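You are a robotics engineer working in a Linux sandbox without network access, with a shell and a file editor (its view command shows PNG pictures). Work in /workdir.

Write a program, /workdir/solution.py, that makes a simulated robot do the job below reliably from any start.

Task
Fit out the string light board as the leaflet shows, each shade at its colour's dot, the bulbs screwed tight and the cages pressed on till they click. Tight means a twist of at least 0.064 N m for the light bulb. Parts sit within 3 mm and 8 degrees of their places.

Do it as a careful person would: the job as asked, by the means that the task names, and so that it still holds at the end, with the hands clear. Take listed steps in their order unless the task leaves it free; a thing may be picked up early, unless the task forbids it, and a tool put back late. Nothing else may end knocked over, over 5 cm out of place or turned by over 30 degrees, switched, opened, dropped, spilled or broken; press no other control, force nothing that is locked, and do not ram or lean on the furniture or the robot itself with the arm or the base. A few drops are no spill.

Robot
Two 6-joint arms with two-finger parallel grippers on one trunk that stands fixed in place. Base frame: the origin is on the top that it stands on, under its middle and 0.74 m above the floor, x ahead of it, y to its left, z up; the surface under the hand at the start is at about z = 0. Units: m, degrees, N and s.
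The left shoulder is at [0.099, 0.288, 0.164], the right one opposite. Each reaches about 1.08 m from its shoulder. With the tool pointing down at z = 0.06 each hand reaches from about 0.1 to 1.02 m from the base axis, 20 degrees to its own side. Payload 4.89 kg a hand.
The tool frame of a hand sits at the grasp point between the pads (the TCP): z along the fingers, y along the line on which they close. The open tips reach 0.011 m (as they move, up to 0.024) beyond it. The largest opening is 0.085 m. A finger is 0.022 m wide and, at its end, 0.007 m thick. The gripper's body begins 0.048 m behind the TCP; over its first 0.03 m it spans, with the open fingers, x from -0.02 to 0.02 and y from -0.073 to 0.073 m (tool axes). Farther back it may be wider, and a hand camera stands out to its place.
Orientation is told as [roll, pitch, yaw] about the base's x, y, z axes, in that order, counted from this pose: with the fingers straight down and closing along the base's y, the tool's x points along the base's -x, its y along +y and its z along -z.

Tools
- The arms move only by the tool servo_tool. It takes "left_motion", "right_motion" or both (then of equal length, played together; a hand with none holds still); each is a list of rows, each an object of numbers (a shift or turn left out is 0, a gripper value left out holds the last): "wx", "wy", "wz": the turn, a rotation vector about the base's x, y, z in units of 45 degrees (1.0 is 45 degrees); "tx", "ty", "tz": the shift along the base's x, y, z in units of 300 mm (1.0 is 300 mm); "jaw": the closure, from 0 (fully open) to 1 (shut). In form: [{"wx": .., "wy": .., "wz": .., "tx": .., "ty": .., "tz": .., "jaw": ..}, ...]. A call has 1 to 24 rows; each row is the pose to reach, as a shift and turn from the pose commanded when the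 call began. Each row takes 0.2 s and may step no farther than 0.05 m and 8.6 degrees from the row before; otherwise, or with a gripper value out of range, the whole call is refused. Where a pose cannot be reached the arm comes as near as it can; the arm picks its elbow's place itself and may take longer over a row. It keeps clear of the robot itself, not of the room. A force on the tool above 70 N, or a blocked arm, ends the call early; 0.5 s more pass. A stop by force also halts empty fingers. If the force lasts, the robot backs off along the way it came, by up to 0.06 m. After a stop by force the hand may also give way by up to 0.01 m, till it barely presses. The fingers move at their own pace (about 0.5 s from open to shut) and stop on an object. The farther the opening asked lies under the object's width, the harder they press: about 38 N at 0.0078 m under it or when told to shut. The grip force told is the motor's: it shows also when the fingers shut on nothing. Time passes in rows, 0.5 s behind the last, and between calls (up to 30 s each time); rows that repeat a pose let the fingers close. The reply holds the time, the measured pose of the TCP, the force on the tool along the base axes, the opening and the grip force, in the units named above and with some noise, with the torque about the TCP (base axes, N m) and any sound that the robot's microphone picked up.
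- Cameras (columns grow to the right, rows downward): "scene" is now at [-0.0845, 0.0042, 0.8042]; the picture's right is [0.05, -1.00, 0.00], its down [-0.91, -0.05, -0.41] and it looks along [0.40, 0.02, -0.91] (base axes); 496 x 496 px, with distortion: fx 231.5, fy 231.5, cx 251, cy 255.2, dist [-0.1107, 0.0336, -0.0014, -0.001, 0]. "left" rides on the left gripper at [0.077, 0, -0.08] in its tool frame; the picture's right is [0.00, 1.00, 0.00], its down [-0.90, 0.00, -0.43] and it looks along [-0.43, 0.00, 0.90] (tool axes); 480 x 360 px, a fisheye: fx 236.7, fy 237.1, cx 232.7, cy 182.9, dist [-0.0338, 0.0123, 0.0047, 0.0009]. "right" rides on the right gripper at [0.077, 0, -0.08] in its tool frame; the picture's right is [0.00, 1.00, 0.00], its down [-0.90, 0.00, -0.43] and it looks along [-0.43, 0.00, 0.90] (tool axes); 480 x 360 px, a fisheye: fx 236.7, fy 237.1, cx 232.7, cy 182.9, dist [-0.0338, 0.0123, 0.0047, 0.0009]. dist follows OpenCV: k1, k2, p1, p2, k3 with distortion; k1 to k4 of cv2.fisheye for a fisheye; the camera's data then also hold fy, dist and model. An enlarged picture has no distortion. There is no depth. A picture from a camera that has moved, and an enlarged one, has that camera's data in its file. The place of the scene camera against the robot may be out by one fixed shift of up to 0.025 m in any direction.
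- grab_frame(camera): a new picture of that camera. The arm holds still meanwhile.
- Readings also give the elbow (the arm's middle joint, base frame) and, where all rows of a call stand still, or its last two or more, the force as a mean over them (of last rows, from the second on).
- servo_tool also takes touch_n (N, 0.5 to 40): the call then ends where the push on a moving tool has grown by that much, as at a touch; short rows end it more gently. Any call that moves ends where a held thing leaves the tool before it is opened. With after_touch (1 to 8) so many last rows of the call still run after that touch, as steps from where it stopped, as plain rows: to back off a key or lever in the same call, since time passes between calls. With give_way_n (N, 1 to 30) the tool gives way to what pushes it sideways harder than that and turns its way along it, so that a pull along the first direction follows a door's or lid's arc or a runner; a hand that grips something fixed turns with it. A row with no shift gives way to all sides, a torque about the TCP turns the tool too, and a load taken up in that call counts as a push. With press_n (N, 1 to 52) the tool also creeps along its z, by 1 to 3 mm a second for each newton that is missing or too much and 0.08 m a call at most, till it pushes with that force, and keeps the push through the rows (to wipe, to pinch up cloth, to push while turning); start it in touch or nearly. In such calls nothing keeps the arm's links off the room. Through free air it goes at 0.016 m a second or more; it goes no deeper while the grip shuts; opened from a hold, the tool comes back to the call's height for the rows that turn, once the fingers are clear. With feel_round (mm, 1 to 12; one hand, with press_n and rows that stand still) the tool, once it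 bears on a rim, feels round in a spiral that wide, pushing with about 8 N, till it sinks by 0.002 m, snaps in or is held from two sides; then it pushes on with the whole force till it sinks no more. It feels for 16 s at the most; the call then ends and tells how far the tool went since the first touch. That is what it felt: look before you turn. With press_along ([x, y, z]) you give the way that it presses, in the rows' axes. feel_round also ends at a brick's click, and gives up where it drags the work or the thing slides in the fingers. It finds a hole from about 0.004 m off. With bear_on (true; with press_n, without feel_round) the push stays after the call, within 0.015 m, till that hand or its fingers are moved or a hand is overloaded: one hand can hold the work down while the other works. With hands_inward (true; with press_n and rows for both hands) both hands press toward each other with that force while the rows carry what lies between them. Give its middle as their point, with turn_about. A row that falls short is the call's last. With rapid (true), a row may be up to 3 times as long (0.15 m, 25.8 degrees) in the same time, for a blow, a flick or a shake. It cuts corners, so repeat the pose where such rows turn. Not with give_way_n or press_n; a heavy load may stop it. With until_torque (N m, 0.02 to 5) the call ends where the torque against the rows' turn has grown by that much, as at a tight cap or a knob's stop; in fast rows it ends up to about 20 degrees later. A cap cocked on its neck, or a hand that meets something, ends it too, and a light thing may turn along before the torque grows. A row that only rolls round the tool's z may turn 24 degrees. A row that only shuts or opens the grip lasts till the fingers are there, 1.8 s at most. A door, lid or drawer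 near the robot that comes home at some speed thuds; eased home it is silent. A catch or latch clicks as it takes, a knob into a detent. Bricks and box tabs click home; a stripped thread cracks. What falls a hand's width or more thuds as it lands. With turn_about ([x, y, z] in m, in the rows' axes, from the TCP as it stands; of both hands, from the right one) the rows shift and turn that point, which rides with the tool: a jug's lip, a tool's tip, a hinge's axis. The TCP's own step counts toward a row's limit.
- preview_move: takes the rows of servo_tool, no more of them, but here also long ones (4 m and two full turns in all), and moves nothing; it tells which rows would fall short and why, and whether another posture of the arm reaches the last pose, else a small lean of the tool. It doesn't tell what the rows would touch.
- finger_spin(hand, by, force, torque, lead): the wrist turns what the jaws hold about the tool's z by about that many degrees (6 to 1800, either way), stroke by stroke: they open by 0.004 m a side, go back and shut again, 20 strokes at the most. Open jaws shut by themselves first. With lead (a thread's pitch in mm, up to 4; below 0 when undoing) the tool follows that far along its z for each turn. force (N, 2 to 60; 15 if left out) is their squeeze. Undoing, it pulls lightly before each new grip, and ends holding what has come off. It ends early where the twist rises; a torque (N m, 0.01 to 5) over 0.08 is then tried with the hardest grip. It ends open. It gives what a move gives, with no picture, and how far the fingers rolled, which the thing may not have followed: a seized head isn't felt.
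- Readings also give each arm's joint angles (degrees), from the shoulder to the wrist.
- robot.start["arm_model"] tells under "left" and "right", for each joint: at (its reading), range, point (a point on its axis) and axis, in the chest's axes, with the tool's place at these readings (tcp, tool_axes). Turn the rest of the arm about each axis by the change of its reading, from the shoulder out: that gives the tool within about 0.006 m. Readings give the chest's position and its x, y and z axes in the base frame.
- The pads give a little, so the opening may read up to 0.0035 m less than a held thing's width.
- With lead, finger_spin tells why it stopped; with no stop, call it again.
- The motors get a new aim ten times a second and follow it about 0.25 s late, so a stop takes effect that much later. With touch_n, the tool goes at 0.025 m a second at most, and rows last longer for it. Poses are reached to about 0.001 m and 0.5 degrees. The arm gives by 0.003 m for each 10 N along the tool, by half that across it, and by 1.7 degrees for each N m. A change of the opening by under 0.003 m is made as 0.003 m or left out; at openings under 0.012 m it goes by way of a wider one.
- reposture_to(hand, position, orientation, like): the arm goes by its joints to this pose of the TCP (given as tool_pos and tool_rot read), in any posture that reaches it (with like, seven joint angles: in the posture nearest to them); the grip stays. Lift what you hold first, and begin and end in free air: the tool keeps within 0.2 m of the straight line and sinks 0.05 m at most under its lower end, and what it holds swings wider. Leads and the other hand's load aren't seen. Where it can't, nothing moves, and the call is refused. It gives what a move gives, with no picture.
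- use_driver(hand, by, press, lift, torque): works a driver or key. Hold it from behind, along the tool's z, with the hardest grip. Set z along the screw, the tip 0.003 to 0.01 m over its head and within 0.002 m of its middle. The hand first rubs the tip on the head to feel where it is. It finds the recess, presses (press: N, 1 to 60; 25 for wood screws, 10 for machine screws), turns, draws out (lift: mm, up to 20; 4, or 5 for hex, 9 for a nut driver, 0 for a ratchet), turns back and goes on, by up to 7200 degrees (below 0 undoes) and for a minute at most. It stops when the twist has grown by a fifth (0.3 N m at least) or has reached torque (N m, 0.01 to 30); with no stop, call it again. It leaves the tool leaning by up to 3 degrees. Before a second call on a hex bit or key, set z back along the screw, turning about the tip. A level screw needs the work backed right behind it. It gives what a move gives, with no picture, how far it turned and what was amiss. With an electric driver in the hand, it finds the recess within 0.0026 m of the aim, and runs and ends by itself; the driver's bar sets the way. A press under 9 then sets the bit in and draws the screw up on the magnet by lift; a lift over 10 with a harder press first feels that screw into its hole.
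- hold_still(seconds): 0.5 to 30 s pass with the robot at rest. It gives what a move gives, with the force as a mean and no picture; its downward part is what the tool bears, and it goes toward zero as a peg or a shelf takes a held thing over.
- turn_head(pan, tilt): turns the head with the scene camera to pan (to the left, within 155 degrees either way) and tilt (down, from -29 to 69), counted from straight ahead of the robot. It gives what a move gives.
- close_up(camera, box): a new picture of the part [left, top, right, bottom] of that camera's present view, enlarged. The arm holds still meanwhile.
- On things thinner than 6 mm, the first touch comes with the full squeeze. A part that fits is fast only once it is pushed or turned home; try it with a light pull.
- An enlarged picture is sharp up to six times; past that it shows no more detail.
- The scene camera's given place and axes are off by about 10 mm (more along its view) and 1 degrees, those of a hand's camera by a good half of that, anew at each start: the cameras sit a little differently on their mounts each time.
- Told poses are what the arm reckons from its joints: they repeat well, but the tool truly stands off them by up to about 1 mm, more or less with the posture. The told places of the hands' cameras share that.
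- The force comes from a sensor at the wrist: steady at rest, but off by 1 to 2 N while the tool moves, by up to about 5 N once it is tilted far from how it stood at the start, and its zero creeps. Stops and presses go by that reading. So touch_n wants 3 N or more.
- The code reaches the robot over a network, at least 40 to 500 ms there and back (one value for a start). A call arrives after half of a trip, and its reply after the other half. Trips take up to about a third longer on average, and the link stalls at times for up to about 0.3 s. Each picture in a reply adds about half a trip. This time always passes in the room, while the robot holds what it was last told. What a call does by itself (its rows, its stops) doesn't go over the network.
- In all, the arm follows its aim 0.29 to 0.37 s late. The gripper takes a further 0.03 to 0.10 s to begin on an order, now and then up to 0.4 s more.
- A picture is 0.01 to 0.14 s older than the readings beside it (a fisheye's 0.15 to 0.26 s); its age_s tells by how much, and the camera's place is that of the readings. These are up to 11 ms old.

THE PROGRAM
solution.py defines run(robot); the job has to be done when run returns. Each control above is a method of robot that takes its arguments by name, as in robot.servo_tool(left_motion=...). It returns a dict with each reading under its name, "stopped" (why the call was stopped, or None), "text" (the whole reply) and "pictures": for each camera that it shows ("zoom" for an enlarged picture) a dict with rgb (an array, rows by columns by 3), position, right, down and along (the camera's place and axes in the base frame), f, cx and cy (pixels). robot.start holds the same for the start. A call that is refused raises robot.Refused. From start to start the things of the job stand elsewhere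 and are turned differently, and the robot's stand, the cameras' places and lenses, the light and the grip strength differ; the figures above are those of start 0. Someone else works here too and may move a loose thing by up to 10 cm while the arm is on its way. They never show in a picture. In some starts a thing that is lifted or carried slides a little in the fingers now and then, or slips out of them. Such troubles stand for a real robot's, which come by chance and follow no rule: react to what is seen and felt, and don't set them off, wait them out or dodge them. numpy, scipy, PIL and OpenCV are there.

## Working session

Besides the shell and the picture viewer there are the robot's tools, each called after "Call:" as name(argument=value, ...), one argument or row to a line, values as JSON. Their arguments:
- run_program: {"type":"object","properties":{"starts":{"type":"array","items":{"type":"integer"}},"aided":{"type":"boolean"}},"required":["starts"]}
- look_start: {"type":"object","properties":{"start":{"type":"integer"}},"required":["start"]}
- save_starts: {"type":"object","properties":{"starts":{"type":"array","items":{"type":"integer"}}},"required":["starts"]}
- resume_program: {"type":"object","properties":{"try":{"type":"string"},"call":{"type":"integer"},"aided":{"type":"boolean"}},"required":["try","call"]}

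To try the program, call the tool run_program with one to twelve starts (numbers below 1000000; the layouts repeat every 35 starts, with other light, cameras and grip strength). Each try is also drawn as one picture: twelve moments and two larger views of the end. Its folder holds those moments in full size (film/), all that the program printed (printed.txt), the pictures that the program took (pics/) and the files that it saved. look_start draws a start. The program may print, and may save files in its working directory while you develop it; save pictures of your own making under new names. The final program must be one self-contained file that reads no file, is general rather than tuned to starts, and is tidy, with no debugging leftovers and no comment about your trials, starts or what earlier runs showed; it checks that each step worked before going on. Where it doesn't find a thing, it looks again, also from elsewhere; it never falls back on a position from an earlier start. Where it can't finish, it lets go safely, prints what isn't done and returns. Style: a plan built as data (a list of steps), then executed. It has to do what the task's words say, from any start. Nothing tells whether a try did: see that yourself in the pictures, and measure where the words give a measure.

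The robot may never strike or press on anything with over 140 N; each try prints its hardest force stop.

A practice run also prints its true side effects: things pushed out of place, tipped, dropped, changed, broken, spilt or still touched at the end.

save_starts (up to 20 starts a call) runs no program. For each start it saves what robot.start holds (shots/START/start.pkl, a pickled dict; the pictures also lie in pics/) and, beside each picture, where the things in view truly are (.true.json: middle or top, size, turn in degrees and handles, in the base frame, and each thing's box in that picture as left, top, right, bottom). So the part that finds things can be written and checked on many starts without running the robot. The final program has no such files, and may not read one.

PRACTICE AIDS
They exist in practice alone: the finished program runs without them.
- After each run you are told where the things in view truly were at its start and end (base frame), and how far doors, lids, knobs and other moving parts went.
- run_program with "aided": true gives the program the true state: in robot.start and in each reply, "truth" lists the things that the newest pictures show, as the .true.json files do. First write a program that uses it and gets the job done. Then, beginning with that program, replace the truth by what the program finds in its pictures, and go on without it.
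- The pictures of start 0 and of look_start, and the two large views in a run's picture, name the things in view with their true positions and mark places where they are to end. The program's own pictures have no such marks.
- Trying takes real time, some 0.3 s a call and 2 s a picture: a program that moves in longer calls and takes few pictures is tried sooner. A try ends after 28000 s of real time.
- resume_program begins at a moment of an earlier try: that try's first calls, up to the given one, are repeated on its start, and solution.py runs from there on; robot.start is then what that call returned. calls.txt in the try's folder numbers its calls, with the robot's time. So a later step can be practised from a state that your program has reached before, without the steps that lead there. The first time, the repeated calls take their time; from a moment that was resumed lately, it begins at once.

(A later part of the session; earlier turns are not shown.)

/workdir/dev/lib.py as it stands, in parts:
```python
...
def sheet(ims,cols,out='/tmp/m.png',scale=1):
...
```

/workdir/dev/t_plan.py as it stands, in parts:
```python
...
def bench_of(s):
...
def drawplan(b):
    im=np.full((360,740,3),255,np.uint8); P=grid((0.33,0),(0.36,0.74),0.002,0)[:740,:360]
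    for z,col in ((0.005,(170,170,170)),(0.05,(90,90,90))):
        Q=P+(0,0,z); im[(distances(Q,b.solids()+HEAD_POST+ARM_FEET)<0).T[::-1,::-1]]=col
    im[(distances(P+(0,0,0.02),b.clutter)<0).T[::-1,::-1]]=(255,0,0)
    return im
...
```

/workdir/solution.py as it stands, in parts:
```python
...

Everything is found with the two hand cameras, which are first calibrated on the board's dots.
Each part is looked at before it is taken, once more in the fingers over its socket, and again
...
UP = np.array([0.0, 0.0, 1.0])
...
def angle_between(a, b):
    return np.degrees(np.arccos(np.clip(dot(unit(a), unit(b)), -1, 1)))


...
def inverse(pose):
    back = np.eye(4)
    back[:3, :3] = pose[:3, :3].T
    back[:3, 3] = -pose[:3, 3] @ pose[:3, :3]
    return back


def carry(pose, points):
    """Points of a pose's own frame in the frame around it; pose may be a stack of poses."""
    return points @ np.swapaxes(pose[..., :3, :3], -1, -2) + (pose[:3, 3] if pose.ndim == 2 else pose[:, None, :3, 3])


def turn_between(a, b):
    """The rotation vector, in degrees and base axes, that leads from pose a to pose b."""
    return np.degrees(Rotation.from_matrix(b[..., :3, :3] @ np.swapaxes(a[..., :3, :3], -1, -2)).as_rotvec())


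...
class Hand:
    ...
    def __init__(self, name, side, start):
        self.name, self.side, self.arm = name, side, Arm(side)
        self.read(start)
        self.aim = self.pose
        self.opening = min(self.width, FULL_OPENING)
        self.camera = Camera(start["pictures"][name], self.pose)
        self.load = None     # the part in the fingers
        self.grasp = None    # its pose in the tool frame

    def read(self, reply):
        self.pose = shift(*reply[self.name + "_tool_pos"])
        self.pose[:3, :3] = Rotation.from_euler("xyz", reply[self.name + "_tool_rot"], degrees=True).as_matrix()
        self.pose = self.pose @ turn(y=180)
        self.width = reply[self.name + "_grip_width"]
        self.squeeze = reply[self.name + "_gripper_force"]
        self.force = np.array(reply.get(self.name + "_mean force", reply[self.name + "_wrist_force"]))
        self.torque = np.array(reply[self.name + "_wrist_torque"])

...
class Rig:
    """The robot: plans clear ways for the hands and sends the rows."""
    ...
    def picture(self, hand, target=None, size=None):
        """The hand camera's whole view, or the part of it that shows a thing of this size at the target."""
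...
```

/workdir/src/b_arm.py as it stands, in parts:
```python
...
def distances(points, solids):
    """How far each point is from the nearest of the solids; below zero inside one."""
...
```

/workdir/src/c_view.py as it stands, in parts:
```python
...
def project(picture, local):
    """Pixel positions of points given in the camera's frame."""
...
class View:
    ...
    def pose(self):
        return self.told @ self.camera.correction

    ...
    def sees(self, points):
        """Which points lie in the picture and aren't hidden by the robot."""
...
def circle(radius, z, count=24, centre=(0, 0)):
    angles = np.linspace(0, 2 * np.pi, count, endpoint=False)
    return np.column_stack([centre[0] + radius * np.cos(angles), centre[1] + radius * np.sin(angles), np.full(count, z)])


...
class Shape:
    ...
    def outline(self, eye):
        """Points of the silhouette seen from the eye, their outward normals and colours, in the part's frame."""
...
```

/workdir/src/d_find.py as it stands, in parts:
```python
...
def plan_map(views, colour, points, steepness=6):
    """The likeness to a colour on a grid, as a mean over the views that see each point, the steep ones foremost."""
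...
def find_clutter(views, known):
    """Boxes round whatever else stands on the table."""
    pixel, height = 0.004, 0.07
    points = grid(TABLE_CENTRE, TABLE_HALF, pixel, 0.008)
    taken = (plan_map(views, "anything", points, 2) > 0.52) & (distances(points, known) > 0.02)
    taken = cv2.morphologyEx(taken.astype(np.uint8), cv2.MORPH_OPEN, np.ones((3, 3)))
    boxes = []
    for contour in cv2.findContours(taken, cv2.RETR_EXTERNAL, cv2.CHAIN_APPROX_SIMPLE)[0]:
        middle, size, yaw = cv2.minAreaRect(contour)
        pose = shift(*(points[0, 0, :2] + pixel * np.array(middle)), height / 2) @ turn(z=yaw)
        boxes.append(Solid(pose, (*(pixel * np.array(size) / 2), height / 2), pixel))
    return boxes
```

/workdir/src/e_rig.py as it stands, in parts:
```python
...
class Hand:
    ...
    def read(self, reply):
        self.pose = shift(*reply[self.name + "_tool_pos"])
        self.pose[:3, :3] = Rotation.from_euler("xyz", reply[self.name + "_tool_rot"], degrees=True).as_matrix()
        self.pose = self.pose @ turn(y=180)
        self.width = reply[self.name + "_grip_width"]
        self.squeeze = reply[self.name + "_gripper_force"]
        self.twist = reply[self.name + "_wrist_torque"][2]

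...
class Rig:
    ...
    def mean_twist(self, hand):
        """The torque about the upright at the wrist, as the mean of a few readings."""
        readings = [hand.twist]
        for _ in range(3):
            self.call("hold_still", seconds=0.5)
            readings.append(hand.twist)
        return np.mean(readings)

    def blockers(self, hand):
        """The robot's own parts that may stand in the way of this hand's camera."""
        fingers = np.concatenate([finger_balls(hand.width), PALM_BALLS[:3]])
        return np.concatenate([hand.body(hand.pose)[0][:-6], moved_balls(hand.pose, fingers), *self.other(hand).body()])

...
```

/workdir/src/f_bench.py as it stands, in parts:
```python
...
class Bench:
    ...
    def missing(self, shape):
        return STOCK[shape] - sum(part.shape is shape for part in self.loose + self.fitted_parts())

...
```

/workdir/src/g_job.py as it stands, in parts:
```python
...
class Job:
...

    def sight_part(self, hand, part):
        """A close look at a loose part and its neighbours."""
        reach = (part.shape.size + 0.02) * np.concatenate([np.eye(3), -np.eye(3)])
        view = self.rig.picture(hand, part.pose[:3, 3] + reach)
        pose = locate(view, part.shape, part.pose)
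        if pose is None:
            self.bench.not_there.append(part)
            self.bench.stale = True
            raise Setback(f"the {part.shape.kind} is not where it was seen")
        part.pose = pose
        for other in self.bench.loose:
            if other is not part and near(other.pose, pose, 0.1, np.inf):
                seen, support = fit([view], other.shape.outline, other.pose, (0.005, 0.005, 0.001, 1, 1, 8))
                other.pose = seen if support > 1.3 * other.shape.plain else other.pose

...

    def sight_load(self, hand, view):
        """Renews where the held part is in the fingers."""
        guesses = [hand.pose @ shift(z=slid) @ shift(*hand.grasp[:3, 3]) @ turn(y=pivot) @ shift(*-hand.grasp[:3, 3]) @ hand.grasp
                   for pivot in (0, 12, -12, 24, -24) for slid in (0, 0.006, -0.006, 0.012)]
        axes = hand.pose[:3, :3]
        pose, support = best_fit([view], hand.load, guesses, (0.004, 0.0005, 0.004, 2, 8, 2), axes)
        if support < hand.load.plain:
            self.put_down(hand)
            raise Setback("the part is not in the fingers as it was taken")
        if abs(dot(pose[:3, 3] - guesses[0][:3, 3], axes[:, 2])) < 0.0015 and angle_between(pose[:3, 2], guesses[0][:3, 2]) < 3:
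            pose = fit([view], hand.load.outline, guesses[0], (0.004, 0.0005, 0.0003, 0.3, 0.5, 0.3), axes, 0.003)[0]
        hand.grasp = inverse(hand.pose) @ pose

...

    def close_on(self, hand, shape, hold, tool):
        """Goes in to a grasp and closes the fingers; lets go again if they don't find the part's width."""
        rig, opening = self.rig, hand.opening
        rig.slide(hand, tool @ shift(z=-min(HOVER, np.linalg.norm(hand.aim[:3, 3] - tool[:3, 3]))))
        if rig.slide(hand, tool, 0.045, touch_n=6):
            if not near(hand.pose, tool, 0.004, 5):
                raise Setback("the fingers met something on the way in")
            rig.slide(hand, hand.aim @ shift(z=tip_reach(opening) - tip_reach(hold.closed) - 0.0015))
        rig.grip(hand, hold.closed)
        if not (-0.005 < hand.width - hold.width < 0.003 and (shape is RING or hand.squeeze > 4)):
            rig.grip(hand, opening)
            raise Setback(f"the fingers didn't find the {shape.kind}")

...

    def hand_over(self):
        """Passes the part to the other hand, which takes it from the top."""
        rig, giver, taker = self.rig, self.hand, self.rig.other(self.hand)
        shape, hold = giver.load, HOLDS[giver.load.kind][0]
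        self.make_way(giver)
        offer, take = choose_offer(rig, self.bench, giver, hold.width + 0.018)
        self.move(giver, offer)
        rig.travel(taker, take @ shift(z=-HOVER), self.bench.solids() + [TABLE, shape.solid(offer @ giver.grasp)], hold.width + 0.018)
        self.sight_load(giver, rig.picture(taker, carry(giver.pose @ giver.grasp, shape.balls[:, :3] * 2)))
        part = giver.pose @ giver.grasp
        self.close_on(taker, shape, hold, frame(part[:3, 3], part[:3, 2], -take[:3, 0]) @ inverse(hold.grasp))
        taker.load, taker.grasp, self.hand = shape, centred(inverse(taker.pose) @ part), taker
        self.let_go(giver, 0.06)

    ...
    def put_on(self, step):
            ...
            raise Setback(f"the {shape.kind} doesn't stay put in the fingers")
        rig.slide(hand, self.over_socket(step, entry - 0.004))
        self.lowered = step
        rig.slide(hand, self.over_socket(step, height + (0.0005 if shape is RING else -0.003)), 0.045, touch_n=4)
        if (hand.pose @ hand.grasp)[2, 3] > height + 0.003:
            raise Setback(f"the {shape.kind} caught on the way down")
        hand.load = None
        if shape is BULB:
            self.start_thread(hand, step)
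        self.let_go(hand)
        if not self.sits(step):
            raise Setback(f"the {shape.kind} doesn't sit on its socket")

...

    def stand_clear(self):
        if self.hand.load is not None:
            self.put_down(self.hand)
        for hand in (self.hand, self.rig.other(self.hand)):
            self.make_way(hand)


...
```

View /tmp/m.png

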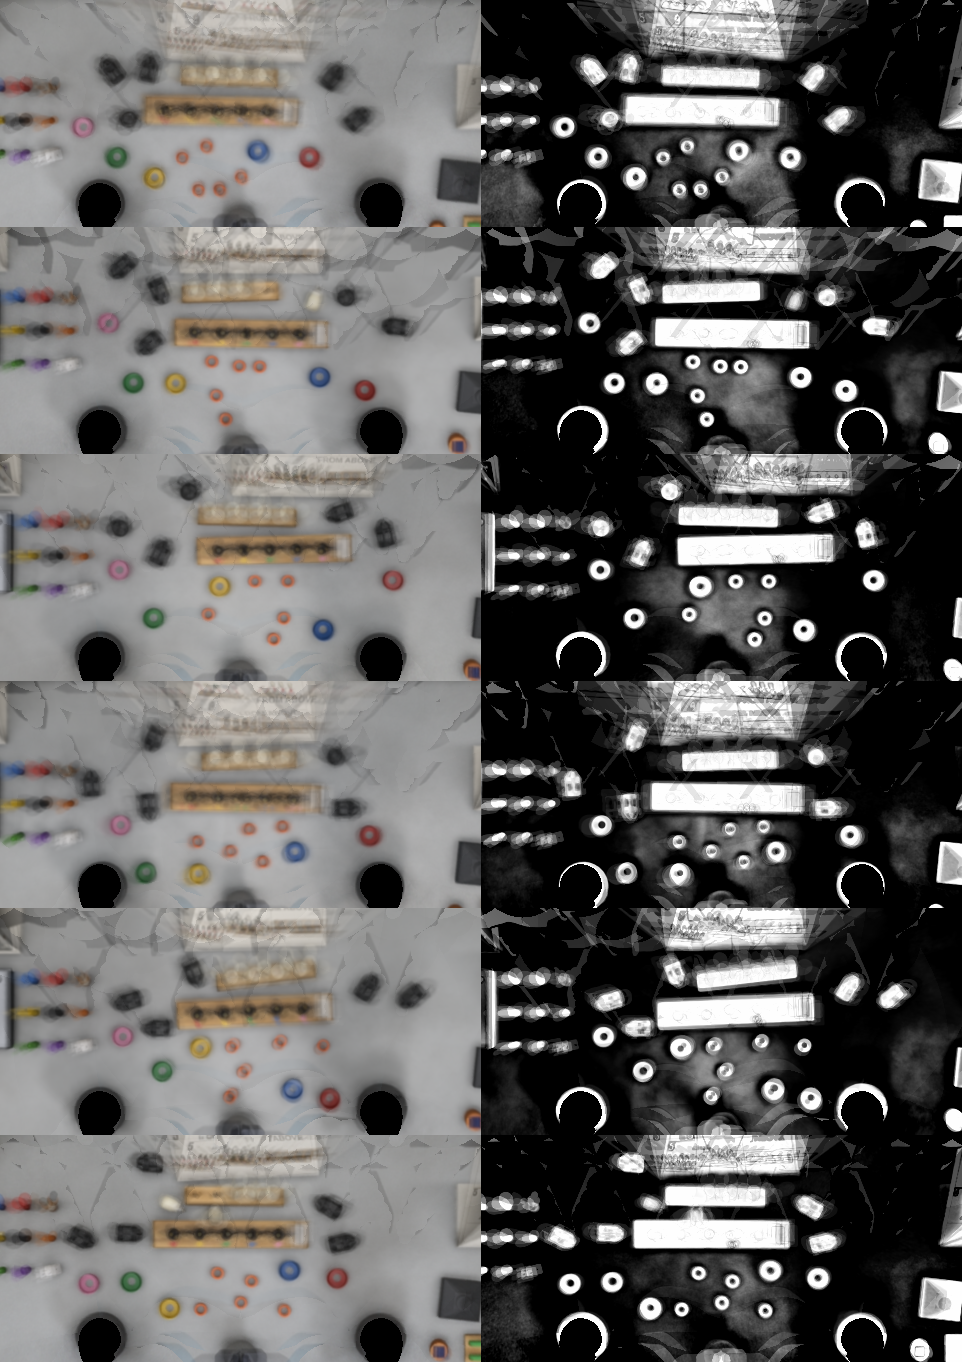

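```bash
cd /workdir; python3 - <<'E'
import re
p='src/d_find.py'; s=open(p).read()
s=s.replace('''    taken = (plan_map(views, "anything", points, 2) > 0.52) & (distances(points, known) > 0.02)
''','''    like = plan_map(views, "anything", points, 2)
    glare = np.minimum(cv2.morphologyEx(like, cv2.MORPH_OPEN, np.ones((13, 13))), 0.5)
    taken = (like > 0.5 + 0.7 * glare) & (distances(points, known) > 0.02)
''')
open(p,'w').write(s)
E
rm -f /tmp/bench*.pkl
cat > /tmp/t2.py <<'E'
exec(open('dev/t_plan.py').read().split("if __name__")[0])
ims=[drawplan(bench_of(s)[1]) for s in range(12)]
sheet(ims,3,scale=0.6)
E
time python3 /tmp/t2.py
```

```text
real	3m37.253s
user	3m33.924s
sys	0m4.867s
```

View /tmp/m.png

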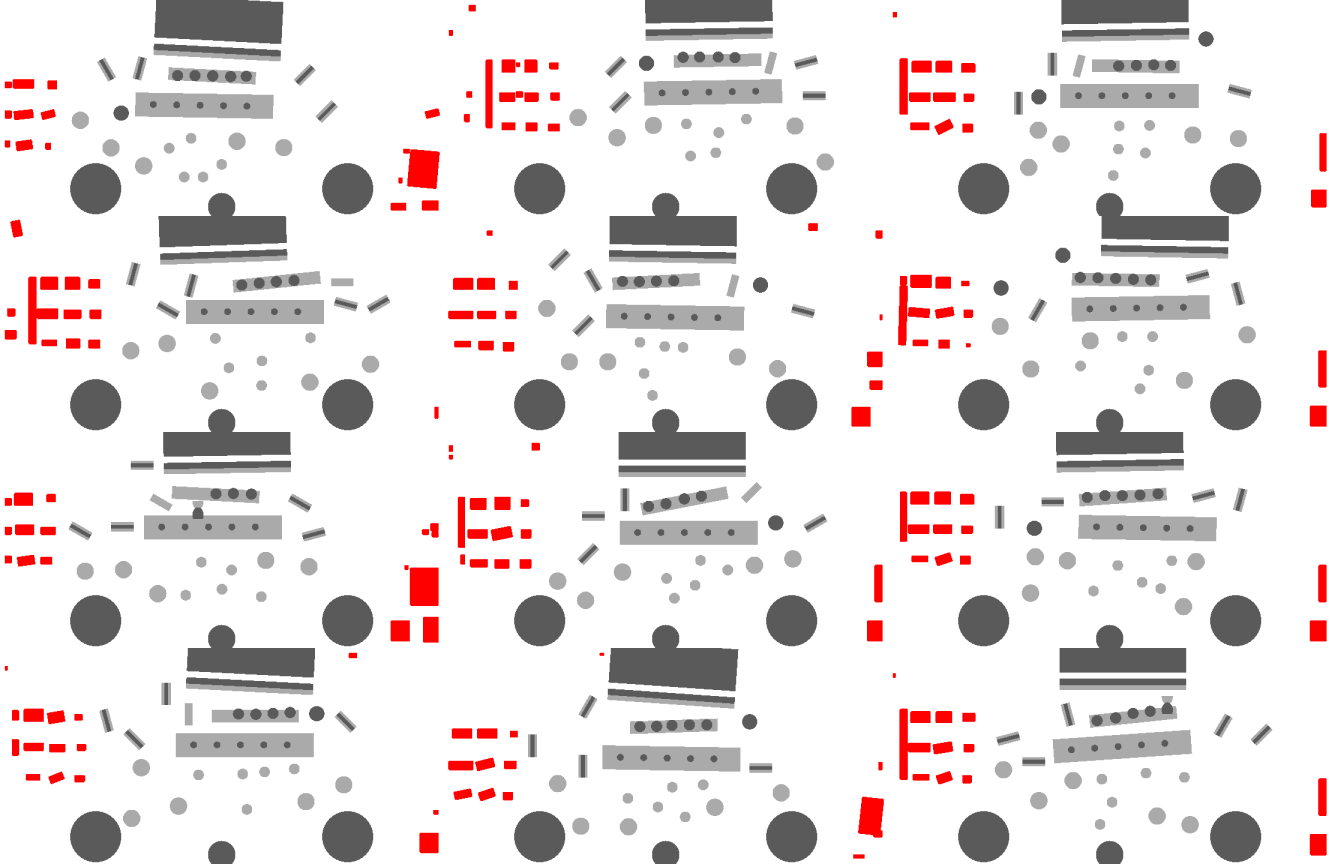

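```bash
cd /workdir; cat > dev/harness.py <<'E'


# ================= development harness (not part of the program) =================
import pickle as _pk, io as _io, base64 as _b64, time as _tm, os as _os, traceback as _tb
RESUME = None
_LOG = open("log.txt", "w")
_S = dict(n=0, t=0.0, truth=[], pics=0, meta=[], depth=0, job=None, last=None)
_NAMES = {RING: "ring", BULB: "bulb", CAGE: "cage", **{v: k for k, v in SHADES.items()}}
_os.makedirs("ov", exist_ok=True)
def _f(a, k=1000, d=1): return "(" + ",".join(f"{x*k:.{d}f}" for x in np.ravel(a)) + ")"
def log(*a): print(f"{_S['n']:4d} {_S['t']:6.1f} " + "  " * _S["depth"], *a, file=_LOG, flush=True)
class _Spy:
    def __init__(s, robot): s.r, s.start, s.Refused = robot, robot.start, robot.Refused
    def __getattr__(s, name):
        f = getattr(s.r, name)
        def g(**kw):
            try: rep = f(**kw)
            except s.Refused as e:
                log("REFUSED", name, e); raise
            _S["n"] += 1; _S["t"] = rep.get("t", _S["t"])
            if rep.get("pictures"):
                _S["pics"] += 1; _S["truth"] = rep.get("truth") or []
            for h in ("left", "right"):
                rows = kw.get(h + "_motion")
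                if rows or (name in ("finger_spin",) and kw.get("hand") == h):
                    o = {k: v for k, v in kw.items() if "motion" not in k}
                    log(f". {h[0].upper()} {len(rows or [])}r", _f(rep[h + "_tool_pos"]), _f(rep[h + "_tool_rot"], 1, 0), f"w{rep[h+'_grip_width']*1e3:.1f} g{rep[h+'_gripper_force']:.1f}",
                        "F" + _f(rep[h + "_wrist_force"], 1), f"Tz{rep[h+'_wrist_torque'][2]:.3f}", o or "", (rep["stopped"] or "")[:70], rep.get("heard") or "")
            if name == "hold_still": log(". still", *[f"{h[0]}:Tz{rep[h+'_wrist_torque'][2]:.3f} Fz{rep[h+'_wrist_force'][2]:.1f}" for h in ("left", "right")], rep.get("heard") or "")
            return rep
        return g
def _truth_near(kind, p):
    key = {"ring": "ring", "shade": "shade", "bulb": "bulb", "cage": "cage", "board": "board"}[kind]
    c = [t for t in _S["truth"] if key in t["name"] and "centre" in t]
    if not c: return ""
    t = min(c, key=lambda t: np.linalg.norm(np.array(t["centre"]) - p))
    return f"err{_f(p - np.array(t['centre']))} tilt{t.get('tilt', 0)} yaw{t.get('yaw', 0)}"
def _overlay(view, pts, tag):
    im = view.picture["rgb"].copy()
    for P, col in pts:
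        P = P[view.sees(P)]
        if len(P):
            u, v = project(view.picture, carry(inverse(view.pose), P))
            for a, b in zip(u, v): cv2.circle(im, (int(a * 16), int(b * 16)), 13, col, -1, cv2.LINE_AA, 4)
    cv2.putText(im, f"{_S['n']} {tag}", (4, 18), 0, 0.55, (255, 255, 255), 2); cv2.putText(im, f"{_S['n']} {tag}", (4, 18), 0, 0.55, (0, 0, 0), 1)
    cv2.imwrite(f"ov/{_S['n']:04d}_{tag.split()[0]}.jpg", im[..., ::-1], [1, 85])
def _outl(view, shape, pose): return carry(pose, shape.outline(carry(inverse(pose), view.origin))[0])
def _wrap(cls, name, show=lambda *a, **k: "", after=None):
    if not hasattr(cls, name): return
    f = getattr(cls, name)
    def g(self, *a, **k):
        log(name, show(self, *a, **k)); _S["depth"] += 1; t0 = _tm.process_time()
        try: r = f(self, *a, **k)
        except Setback as e:
            if not getattr(e, "seen", 0): log("SETBACK", e); e.seen = 1
            raise
        finally: _S["depth"] -= 1
        if after: after(self, r, *a, **k)
        return r
    g.__name__ = name; setattr(cls, name, g)
_pic = Rig.picture
def _picture(self, hand, points=None):
    v = _pic(self, hand, points); _S["last"] = v
    _S["meta"].append(dict(n=_S["n"], k=_S["pics"], hand=hand.name, tool=v.tool, blockers=v.blockers.astype(np.float32), correction=hand.camera.correction, width=hand.width,
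                           truth=_S["truth"], picture={k: x for k, x in v.picture.items() if k != "rgb"}))
    return v
Rig.picture = _picture
_bf = best_fit
def best_fit(views, shape, guesses, *a, **k):
    r = _bf(views, shape, guesses, *a, **k)
    log(f"fit {shape.kind} sup{r[1]:.2f} at{_f(r[0][:3,3])} tilt{angle_between(r[0][:3,2], UP):.1f} moved{_f(r[0][:3,3]-guesses[0][:3,3])}", _truth_near(shape.kind, r[0][:3, 3]))
    _S["meta"][-1].setdefault("fits", []).append((_NAMES[shape], guesses[0], r))
    _overlay(views[0], [(_outl(views[0], shape, r[0]), (0, 255, 255))], f"{shape.kind} {r[1]:.2f}")
    return r
_fb = fit_board
def fit_board(views, pose, *a, **k):
    r = _fb(views, pose, *a, **k)
    if _S["job"] and len(_S["job"].calibrated) == 2:
        log(f"fit board sup{r[1]:.2f} moved{_f(r[0][:2,3]-pose[:2,3])} {turn_between(pose, r[0])[2]:.2f}deg")
        _S["meta"][-1]["board"] = (pose, r)
    return r
_cal = calibrate
def calibrate(views, boards):
    r = _cal(views, boards); c = views[0].camera.correction
    log(f"cal n{len(views)} agreed{r[1]:.2f} board{_f(r[0][:2,3])} corr{_f(c[:3,3])}{_f(turn_between(np.eye(4), c), 1, 2)}"); return r
_cp = choose_pick
def choose_pick(*a, **k):
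    t0 = _tm.process_time(); p = _cp(*a, **k)
    log(f"pick {p.hand.name} part{_f(p.part.pose[:3,3], d=0)} tilt{angle_between(p.tool[:3,2], -UP):.0f} gap{p.gap*1e3:.1f} open{p.opening*1e3:.0f} cost{p.hold.cost} cpu{_tm.process_time()-t0:.1f}"); return p
def _after_survey(self, r, *a, **k):
    b = self.bench
    log("missing", [b.missing(x) for x in STOCK], "clutter", len(b.clutter))
    for p in b.loose: log("  loose", _NAMES[p.shape], _f(p.pose[:3, 3], d=0), f"tilt{angle_between(p.pose[:3,2], UP):.0f}")
def _after_load(self, r, hand, *a, **k): log("grasp", _f(hand.grasp[:3, 3]), _f(hand.grasp[:3, 2], 1, 3))
_st = lambda self, step, *a, **k: f"{_NAMES[step.shape]} {step.socket}"
_wrap(Job, "survey", after=_after_survey); _wrap(Job, "sight_load", after=_after_load)
for _n in ("calibrate", "fetch", "hand_over", "put_down", "recover", "close_on", "let_go", "stand_clear", "sight_part", "start_thread", "review", "settle"): _wrap(Job, _n)
_wrap(Job, "sits", _st, lambda self, r, *a, **k: log("->", r))
for _n in {s.action.__name__ for s in PLAN}: _wrap(Job, _n, _st)
PLAN = [s._replace(action=getattr(Job, s.action.__name__)) for s in PLAN]
class _P(_pk.Pickler):
    def persistent_id(s, o):
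        if isinstance(o, Shape): return ("shape", _NAMES[o])
        if isinstance(o, _Spy): return ("robot",)
        if isinstance(o, type) and o in (Job, Rig, Hand, Arm, Camera, Bench, Part, Solid, Step): return ("cls", o.__name__)
        if callable(o) and getattr(Job, getattr(o, "__name__", ""), None) is o: return ("act", o.__name__)
        if isinstance(o, np.ndarray) and o.dtype == np.uint8 and o.ndim == 3: return ("img", o.shape)
class _U(_pk.Unpickler):
    def persistent_load(s, i):
        return ({v: k for k, v in _NAMES.items()}[i[1]] if i[0] == "shape" else _S["spy"] if i[0] == "robot" else globals()[i[1]] if i[0] == "cls"
                else getattr(Job, i[1]) if i[0] == "act" else np.zeros(i[1], np.uint8))
_att = Job.attempt
_STATES = {}
def _attempt(self, action, *a):
    _S["job"] = self
    if a and a[0] in PLAN:
        k = PLAN.index(a[0])
        if RESUME and k < RESUME[0] or k >= STOP_AT: return True
        if k not in _STATES:
            b = _io.BytesIO(); _P(b).dump(self); _STATES[k] = (_S["n"], b.getvalue())
        log(f"=== step {k}")
    elif RESUME and action.__name__ in ("rise", "survey"): return True
    return _att(self, action, *a)
Job.attempt = _attempt
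STOP_AT = 99
_run = run
def run(robot):
    spy = _S["spy"] = _Spy(robot); t0 = _tm.process_time()
    if RESUME:
        _S["n"] = RESUME[1]; job = _U(_io.BytesIO(_b64.b64decode(RESUME[2]))).load()
        def init(self, robot): self.__dict__.update(job.__dict__)
        Job.__init__ = init
    try: _run(spy)
    except Exception:
        log(_tb.format_exc()); raise
    finally:
        _pk.dump(dict(meta=_S["meta"], states=_STATES), open("meta.pkl", "wb"))
        print(f"calls {_S['n']} t {_S['t']:.0f} pics {_S['pics']} cpu {_tm.process_time()-t0:.0f}")
E
cat > build.sh <<'E'
#!/bin/bash
# build.sh [final] | [stop N] | [resume RUN STEP [STOP]]
cd /workdir
cat src/*.py > solution.py
[ "$1" = final ] && exit 0
cat dev/harness.py >> solution.py
[ "$1" = stop ] && echo "STOP_AT = $2" >> solution.py
if [ "$1" = resume ]; then python3 - "$2" "$3" "${4:-99}" <<'P'
import sys,pickle,base64
n,b=pickle.load(open(f'/workdir/runs/{sys.argv[1]}/meta.pkl','rb'))['states'][int(sys.argv[2])]
open('/workdir/solution.py','a').write(f"RESUME = ({sys.argv[2]}, {n}, {base64.b64encode(b)!r})\nSTOP_AT = {sys.argv[3]}\n"); print('call',n)
P
fi
python3 -c "
import os; os.chdir('/tmp'); exec(compile(open('/workdir/solution.py').read(),'s','exec'))"
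E
chmod +x build.sh; ./build.sh
```

```text
(no output)
```

Call:
run_program(
  starts=[0,2],
  aided=true,
)

```text
start 0: the program ran to its end; ended at 1419 s after 704 calls; force stops 2, the hardest at 70 N; side effects: none; picture: runs/013_start0/film.png
truly, at the start (base frame, m): light board middle [0.338, 0.057, 0.031], turned -91.0 degrees; sealing ring middle [0.199, 0.174, 0.004], turned -112.0 degrees; red shade middle [0.198, -0.208, 0.009], turned -7.0 degrees; sealing ring middle [0.103, 0.125, 0.004], turned 17.0 degrees; yellow shade middle [0.142, 0.256, 0.009], turned 106.0 degrees; sealing ring middle [0.233, 0.102, 0.004], turned -74.0 degrees; green shade middle [0.203, 0.369, 0.009], turned 36.0 degrees; sealing ring middle [0.103, 0.061, 0.004], turned -142.0 degrees; blue shade middle [0.218, -0.053, 0.009], turned 46.0 degrees; sealing ring middle [0.14, -0.003, 0.004], turned -78.0 degrees; pink shade middle [0.292, 0.47, 0.009], turned -51.0 degrees; light bulb middle [0.441, 0.149, 0.044], turned -92.0 degrees; bulb cage middle [0.315, 0.335, 0.038], turned -90.0 degrees; light bulb middle [0.439, 0.091, 0.044], turned -92.0 degrees; bulb cage middle [0.457, 0.383, 0.025], turned 37.0 degrees; light bulb middle [0.437, 0.033, 0.044], turned -92.0 degrees
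truly, at the end (base frame, m): light board middle [0.338, 0.057, 0.031], turned -91.0 degrees; sealing ring middle [0.277, 0.313, 0.017], turned 103.0 degrees; red shade middle [0.198, -0.208, 0.009], turned -7.0 degrees; sealing ring middle [0.103, 0.125, 0.004], turned 17.0 degrees; yellow shade middle [0.142, 0.256, 0.009], turned 106.0 degrees; sealing ring middle [0.225, 0.113, 0.004], turned -52.0 degrees; green shade middle [0.203, 0.369, 0.009], turned 36.0 degrees; sealing ring middle [0.103, 0.061, 0.004], turned -142.0 degrees; blue shade middle [0.218, -0.053, 0.009], turned 46.0 degrees; sealing ring middle [0.14, -0.003, 0.004], turned -78.0 degrees; pink shade middle [0.292, 0.47, 0.009], turned -51.0 degrees; light bulb middle [0.441, 0.149, 0.044], turned -92.0 degrees; bulb cage middle [0.315, 0.335, 0.038], turned -90.0 degrees; light bulb middle [0.439, 0.091, 0.044], turned -92.0 degrees; bulb cage middle [0.457, 0.383, 0.025], turned 37.0 degrees; light bulb middle [0.437, 0.033, 0.044], turned -92.0 degrees
 part is not in the fingers as it was taken
put_on: stopped in row 8 (right hand): the arm was blocked; the commanded pose is now the measured one
put_on: the part is not in the fingers as it was taken
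put_on: stopped in row 8 (right hand): the arm was blocked; the commanded pose is now the measured one
put_on: the part is not in the fingers as it was taken
put_on: stopped in row 8 (right hand): the force on the tool passed its limit at 70 N (the readings are from after the stop); the commanded pose is now the measured one
put_on: the part is not in the fingers as it was taken
put_on: stopped in row 8 (right hand): the arm was blocked (hand on something outside); the commanded pose is now the measured one
put_on: the part is not in the fingers as it was taken
put_on: stopped in row 8 (right hand): the arm was blocked; the commanded pose is now the measured one
put_on: the part is not in the fingers as it was taken
put_on: stopped in row 8 (right hand): the arm was blocked; the commanded pose is now the measured one
put_on: the part is not in the fingers as it was taken
put_on: stopped in row 8 (right hand): the arm was blocked; the commanded pose is now the measured one
Not done: put_on the ring at the red dot
Not done: put_on the ring at the yellow dot
Not done: put_on the ring at the green dot
Not done: put_on the ring at the blue dot
Not done: put_on the ring at the pink dot
Not done: put_on the shade at the red dot
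Not done: put_on the shade at the yellow dot
Not done: put_on the shade at the green dot
Not done: put_on the shade at the blue dot
Not done: put_on the shade at the pink dot
Not done: put_on the bulb at the red dot
Not done: tighten the bulb at the red dot
Not done: put_on the bulb at the yellow dot
Not done: tighten the bulb at the yellow dot
Not done: put_on the bulb at the green dot
Not done: tighten the bulb at the green dot
Not done: put_on the bulb at the blue dot
Not done: tighten the bulb at the blue dot
Not done: put_on the bulb at the pink dot
Not done: tighten the bulb at the pink dot
Not done: put_on the cage at the red dot
Not done: press the cage at the red dot
Not done: put_on the cage at the yellow dot
Not done: press the cage at the yellow dot
Not done: put_on the cage at the green dot
Not done: press the cage at the green dot
Not done: put_on the cage at the blue dot
Not done: press the cage at the blue dot
Not done: put_on the cage at the pink dot
Not done: press the cage at the pink dot
calls 704 t 1418 pics 252 cpu 319

start 2: the program ran to its end; ended at 2782 s after 1209 calls; force stops 0; side effects: none; picture: runs/013_start2/film.png
truly, at the start (base frame, m): light board middle [0.37, -0.07, 0.031], turned -90.0 degrees; sealing ring middle [0.103, -0.017, 0.004], turned -71.0 degrees; red shade middle [0.23, -0.425, 0.009], turned 158.0 degrees; sealing ring middle [0.194, -0.031, 0.004], turned -128.0 degrees; yellow shade middle [0.207, 0.159, 0.009], turned 95.0 degrees; sealing ring middle [0.27, -0.033, 0.004], turned 141.0 degrees; green shade middle [0.254, 0.236, 0.009], turned -87.0 degrees; sealing ring middle [0.274, -0.13, 0.004], turned 16.0 degrees; blue shade middle [0.24, -0.275, 0.009], turned -110.0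 degrees; sealing ring middle [0.182, -0.118, 0.004], turned -82.0 degrees; pink shade middle [0.128, 0.266, 0.009], turned -111.0 degrees; light bulb middle [0.469, 0.101, 0.019], turned 158.0 degrees; bulb cage middle [0.365, 0.235, 0.038], turned -90.0 degrees; light bulb middle [0.468, -0.029, 0.044], turned -89.0 degrees; bulb cage middle [0.343, 0.301, 0.025], turned 176.0 degrees; light bulb middle [0.469, -0.087, 0.044], turned -89.0 degrees
truly, at the end (base frame, m): light board middle [0.37, -0.07, 0.031], turned -90.0 degrees; sealing ring middle [0.103, -0.017, 0.004], turned -71.0 degrees; red shade middle [0.23, -0.425, 0.009], turned 158.0 degrees; sealing ring middle [0.194, -0.031, 0.004], turned -128.0 degrees; yellow shade middle [0.207, 0.159, 0.009], turned 95.0 degrees; sealing ring middle [0.27, -0.032, 0.004], turned 139.0 degrees; green shade middle [0.254, 0.236, 0.009], turned -87.0 degrees; sealing ring middle [0.274, -0.13, 0.004], turned 18.0 degrees; blue shade middle [0.24, -0.275, 0.009], turned -110.0 degrees; sealing ring middle [0.203, -0.109, 0.004], turned -83.0 degrees; pink shade middle [0.128, 0.266, 0.009], turned -111.0 degrees; light bulb middle [0.469, 0.101, 0.019], turned 158.0 degrees; bulb cage middle [0.365, 0.235, 0.038], turned -90.0 degrees; light bulb middle [0.468, -0.029, 0.044], turned -89.0 degrees; bulb cage middle [0.343, 0.301, 0.025], turned 176.0 degrees; light bulb middle [0.469, -0.087, 0.044], turned -89.0 degrees
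t in the fingers as it was taken
put_on: the part is not in the fingers as it was taken
put_on: the part is not in the fingers as it was taken
put_on: the part is not in the fingers as it was taken
put_on: the part is not in the fingers as it was taken
put_on: the part is not in the fingers as it was taken
put_on: the part is not in the fingers as it was taken
put_on: the part is not in the fingers as it was taken
put_on: the part is not in the fingers as it was taken
put_on: the part is not in the fingers as it was taken
put_on: the part is not in the fingers as it was taken
put_on: the part is not in the fingers as it was taken
put_on: the part is not in the fingers as it was taken
put_on: the part is not in the fingers as it was taken
put_on: the part is not in the fingers as it was taken
put_on: the part is not in the fingers as it was taken
put_on: the part is not in the fingers as it was taken
put_on: the part is not in the fingers as it was taken
put_on: the part is not in the fingers as it was taken
put_on: the part is not in the fingers as it was taken
put_on: the part is not in the fingers as it was taken
put_on: the part is not in the fingers as it was taken
Not done: put_on the ring at the red dot
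Not done: put_on the ring at the yellow dot
Not done: put_on the ring at the green dot
Not done: put_on the ring at the blue dot
Not done: put_on the ring at the pink dot
Not done: put_on the shade at the red dot
Not done: put_on the shade at the yellow dot
Not done: put_on the shade at the green dot
Not done: put_on the shade at the blue dot
Not done: put_on the shade at the pink dot
Not done: put_on the bulb at the red dot
Not done: tighten the bulb at the red dot
Not done: put_on the bulb at the yellow dot
Not done: tighten the bulb at the yellow dot
Not done: put_on the bulb at the green dot
Not done: tighten the bulb at the green dot
Not done: put_on the bulb at the blue dot
Not done: tighten the bulb at the blue dot
Not done: put_on the bulb at the pink dot
Not done: tighten the bulb at the pink dot
Not done: put_on the cage at the red dot
Not done: press the cage at the red dot
Not done: put_on the cage at the yellow dot
Not done: press the cage at the yellow dot
Not done: put_on the cage at the green dot
Not done: press the cage at the green dot
Not done: put_on the cage at the blue dot
Not done: press the cage at the blue dot
Not done: put_on the cage at the pink dot
Not done: press the cage at the pink dot
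calls 1209 t 2782 pics 436 cpu 551
```

```bash
cd /workdir; cut -c1-190 runs/013_start2/log.txt | grep -v "^ *[0-9]* *[0-9.]* *\. " | head -70; ls runs/013_start2/ov | head -20
```

```text
   2    2.6  survey 
  28   46.2    calibrate 
  44   76.6      cal n8 agreed0.51 board(372.1,-57.1) corr(1.2,0.9,10.4)(0.19,0.05,0.09)
  44   76.6      cal n8 agreed0.78 board(371.9,-57.5) corr(2.0,-0.6,13.1)(-0.01,-0.20,0.30)
  44   76.6    calibrate 
  63  120.1      cal n8 agreed0.80 board(370.5,-56.6) corr(-2.7,1.5,-2.8)(0.40,0.12,-0.73)
  63  120.1      cal n8 agreed0.81 board(370.4,-56.7) corr(-2.3,1.7,-3.0)(0.46,0.01,-0.70)
  63  120.1  missing [0, 0, 0, 0, 0, 0, 0, 0] clutter 13
  63  120.1    loose ring (182,-119,4) tilt0
  63  120.1    loose ring (270,-34,4) tilt0
  63  120.1    loose ring (103,-18,4) tilt0
  63  120.1    loose ring (275,-132,4) tilt0
  63  120.1    loose ring (193,-32,4) tilt0
  63  120.1    loose bulb (470,98,19) tilt90
  63  120.1    loose bulb (473,-204,44) tilt0
  63  120.1    loose bulb (472,-148,44) tilt0
  63  120.1    loose bulb (470,-89,44) tilt0
  63  120.1    loose bulb (469,-30,44) tilt0
  63  120.1    loose cage (559,-321,38) tilt0
  63  120.1    loose cage (385,-430,25) tilt90
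  63  120.1    loose cage (475,187,25) tilt90
  63  120.1    loose cage (345,300,25) tilt90
  63  120.1    loose cage (366,235,38) tilt0
  63  120.1    loose red (230,-426,8) tilt0
  63  120.1    loose yellow (207,157,8) tilt0
  63  120.1    loose green (254,236,8) tilt0
  63  120.1    loose blue (240,-276,8) tilt0
  63  120.1    loose pink (128,265,8) tilt0
  63  120.1  === step 0
  63  120.1  put_on ring 0
  63  120.1    fetch 
  63  120.1      pick left part(270,-34,4) tilt0 gap40.0 open54 cost0.0 cpu0.6
  64  137.5      sight_part 
  65  137.5        fit ring sup1.00 at(269.2,-34.5,3.8) tilt1.4 moved(-0.8,-0.5,-0.2) err(-0.8,-1.5,-0.2) tilt0 yaw141.0
  65  137.5      pick left part(269,-35,4) tilt0 gap40.0 open54 cost0.0 cpu0.1
  66  139.2      close_on 
  73  156.3    fit board sup0.98 moved(0.4,0.3) -0.00deg
  73  156.3    sight_load 
  73  156.3      fit ring sup0.02 at(370.5,99.0,60.7) tilt0.3 moved(0.5,-0.0,-11.7) err(100.5,131.0,56.7) tilt0 yaw139.0
  73  156.3      put_down 
  73  156.3        let_go 
  75  160.4      SETBACK the part is not in the fingers as it was taken
  75  160.4  recover 
  76  162.6  put_on ring 0
  76  162.6    fetch 
  76  162.6      survey 
 101  202.2      missing [0, 0, 0, 0, 0, 0, 0, 0] clutter 15
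 101  202.2        loose ring (103,-18,4) tilt0
 101  202.2        loose ring (271,-33,4) tilt0
 101  202.2        loose ring (275,-132,4) tilt0
 101  202.2        loose ring (194,-33,4) tilt0
 101  202.2        loose ring (181,-119,4) tilt0
 101  202.2        loose bulb (470,98,19) tilt90
 101  202.2        loose bulb (473,-204,44) tilt0
 101  202.2        loose bulb (472,-147,44) tilt0
 101  202.2        loose bulb (470,-89,44) tilt0
 101  202.2        loose bulb (469,-30,44) tilt0
 101  202.2        loose cage (385,-429,25) tilt90
 101  202.2        loose cage (559,-321,38) tilt0
 101  202.2        loose cage (475,187,25) tilt90
 101  202.2        loose cage (344,301,25) tilt90
 101  202.2        loose cage (366,235,38) tilt0
 101  202.2        loose red (230,-426,8) tilt0
 101  202.2        loose yellow (207,157,8) tilt0
 101  202.2        loose green (254,236,8) tilt0
 101  202.2        loose blue (240,-276,8) tilt0
 101  202.2        loose pink (128,265,8) tilt0
 101  202.2      pick right part(275,-132,4) tilt0 gap45.1 open54 cost0.0 cpu0.7
 102  224.5      sight_part 
 103  224.5        fit ring sup1.00 at(276.3,-130.8,4.1) tilt1.2 moved(1.3,1.2,0.1) err(2.3,-0.8,0.1) tilt0 yaw16.0
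0065_ring.jpg
0073_ring.jpg
0103_ring.jpg
0110_ring.jpg
0142_ring.jpg
0149_ring.jpg
0181_ring.jpg
0188_ring.jpg
0220_ring.jpg
0227_ring.jpg
0259_ring.jpg
0266_ring.jpg
0299_ring.jpg
0306_ring.jpg
0338_ring.jpg
0345_ring.jpg
0377_ring.jpg
0384_ring.jpg
0416_ring.jpg
0423_ring.jpg
```

```bash
cd /workdir; awk '/=== step 0/{f=1} f' runs/013_start2/log.txt | cut -c1-190 | head -40
```

```text
  63  120.1  === step 0
  63  120.1  put_on ring 0
  63  120.1    fetch 
  63  120.1      pick left part(270,-34,4) tilt0 gap40.0 open54 cost0.0 cpu0.6
  64  137.5      . L 4r (270.0,-33.9,89.4) (0,-0,-171) w54.3 g0.0 F(0.1,0.4,0.4) Tz0.000   
  64  137.5      sight_part 
  65  137.5        fit ring sup1.00 at(269.2,-34.5,3.8) tilt1.4 moved(-0.8,-0.5,-0.2) err(-0.8,-1.5,-0.2) tilt0 yaw141.0
  65  137.5      pick left part(269,-35,4) tilt0 gap40.0 open54 cost0.0 cpu0.1
  66  139.2      . L 1r (270.0,-33.9,89.3) (0,-0,-171) w54.3 g0.0 F(0.1,0.4,0.2) Tz-0.010   
  66  139.2      close_on 
  67  140.4        . L 1r (269.1,-34.7,89.0) (0,-0,-171) w54.3 g0.0 F(0.1,0.5,0.0) Tz0.010   
  68  144.0        . L 2r (269.3,-34.6,24.3) (0,-0,-171) w54.3 g0.2 F(-0.2,0.0,0.3) Tz0.010 {'touch_n': 6}  
  69  146.0        . L 3r (269.3,-34.7,24.4) (-0,0,-171) w34.1 g0.4 F(-0.1,0.4,0.4) Tz0.010   
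  70  147.8      . L 4r (269.4,-34.5,69.4) (0,0,-171) w33.5 g0.0 F(-0.4,0.0,-0.1) Tz0.000   
  71  153.7    . L 24r (354.0,77.9,99.1) (-0,0,-27) w33.5 g0.1 F(-0.5,-0.3,0.1) Tz0.000   
  72  156.3    . L 8r (370.0,99.2,92.8) (-0,0,0) w33.5 g0.1 F(-0.1,-0.4,0.2) Tz0.000   
  73  156.3    fit board sup0.98 moved(0.4,0.3) -0.00deg
  73  156.3    sight_load 
  73  156.3      fit ring sup0.02 at(370.5,99.0,60.7) tilt0.3 moved(0.5,-0.0,-11.7) err(100.5,131.0,56.7) tilt0 yaw139.0
  73  156.3      put_down 
  73  156.3        let_go 
  74  159.0          . L 3r (370.0,99.1,92.9) (0,0,0) w47.6 g0.0 F(-0.2,0.1,0.2) Tz0.020   
  75  160.4          . L 2r (370.0,99.0,122.6) (0,0,0) w47.6 g0.0 F(-0.1,-0.1,-0.4) Tz-0.010   
  75  160.4      SETBACK the part is not in the fingers as it was taken
  75  160.4  recover 
  76  162.6    . L 6r (370.2,100.1,173.4) (0,0,0) w47.6 g0.1 F(-0.4,-0.1,-0.2) Tz-0.010   
  76  162.6  put_on ring 0
  76  162.6    fetch 
  76  162.6      survey 
  77  166.3        . L 13r (320.1,599.4,319.2) (-0,25,-0) w85.2 g0.1 F(0.0,-0.8,-0.4) Tz-0.050   
  79  169.2        . L 7r (420.2,420.0,340.2) (0,15,0) w85.2 g0.1 F(-0.3,0.4,-0.1) Tz0.010   
  81  171.8        . L 6r (519.9,260.1,359.9) (-0,15,-0) w85.2 g0.2 F(-0.3,0.1,-0.4) Tz0.020   
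  83  174.5        . L 6r (419.5,120.0,340.4) (0,15,0) w85.2 g0.1 F(0.6,-0.1,-0.2) Tz-0.010   
  85  177.2        . L 6r (280.0,120.4,279.7) (0,25,-0) w85.2 g0.0 F(0.2,-0.7,-0.5) Tz-0.040   
  87  180.2        . L 7r (330.2,330.0,280.0) (0,30,0) w85.2 g0.1 F(0.1,-1.1,-0.9) Tz-0.080   
  89  184.7        . L 15r (119.9,850.0,379.5) (0,0,60) w85.2 g0.1 F(0.1,-0.5,0.1) Tz-0.010   
  90  187.9        . R 11r (319.9,-599.6,319.8) (0,25,-0) w85.2 g0.1 F(-1.2,-0.5,-0.5) Tz-0.090   
  92  190.9        . R 7r (420.0,-420.3,340.7) (-0,15,0) w85.2 g0.2 F(-0.6,-0.3,-0.2) Tz-0.050   
  94  193.6        . R 6r (520.1,-259.8,359.9) (0,15,0) w85.2 g0.0 F(0.2,-0.2,0.2) Tz-0.060   
  96  196.3        . R 6r (419.8,-120.3,339.8) (-0,15,0) w85.2 g0.0 F(0.3,-0.8,0.2) Tz-0.060   
```

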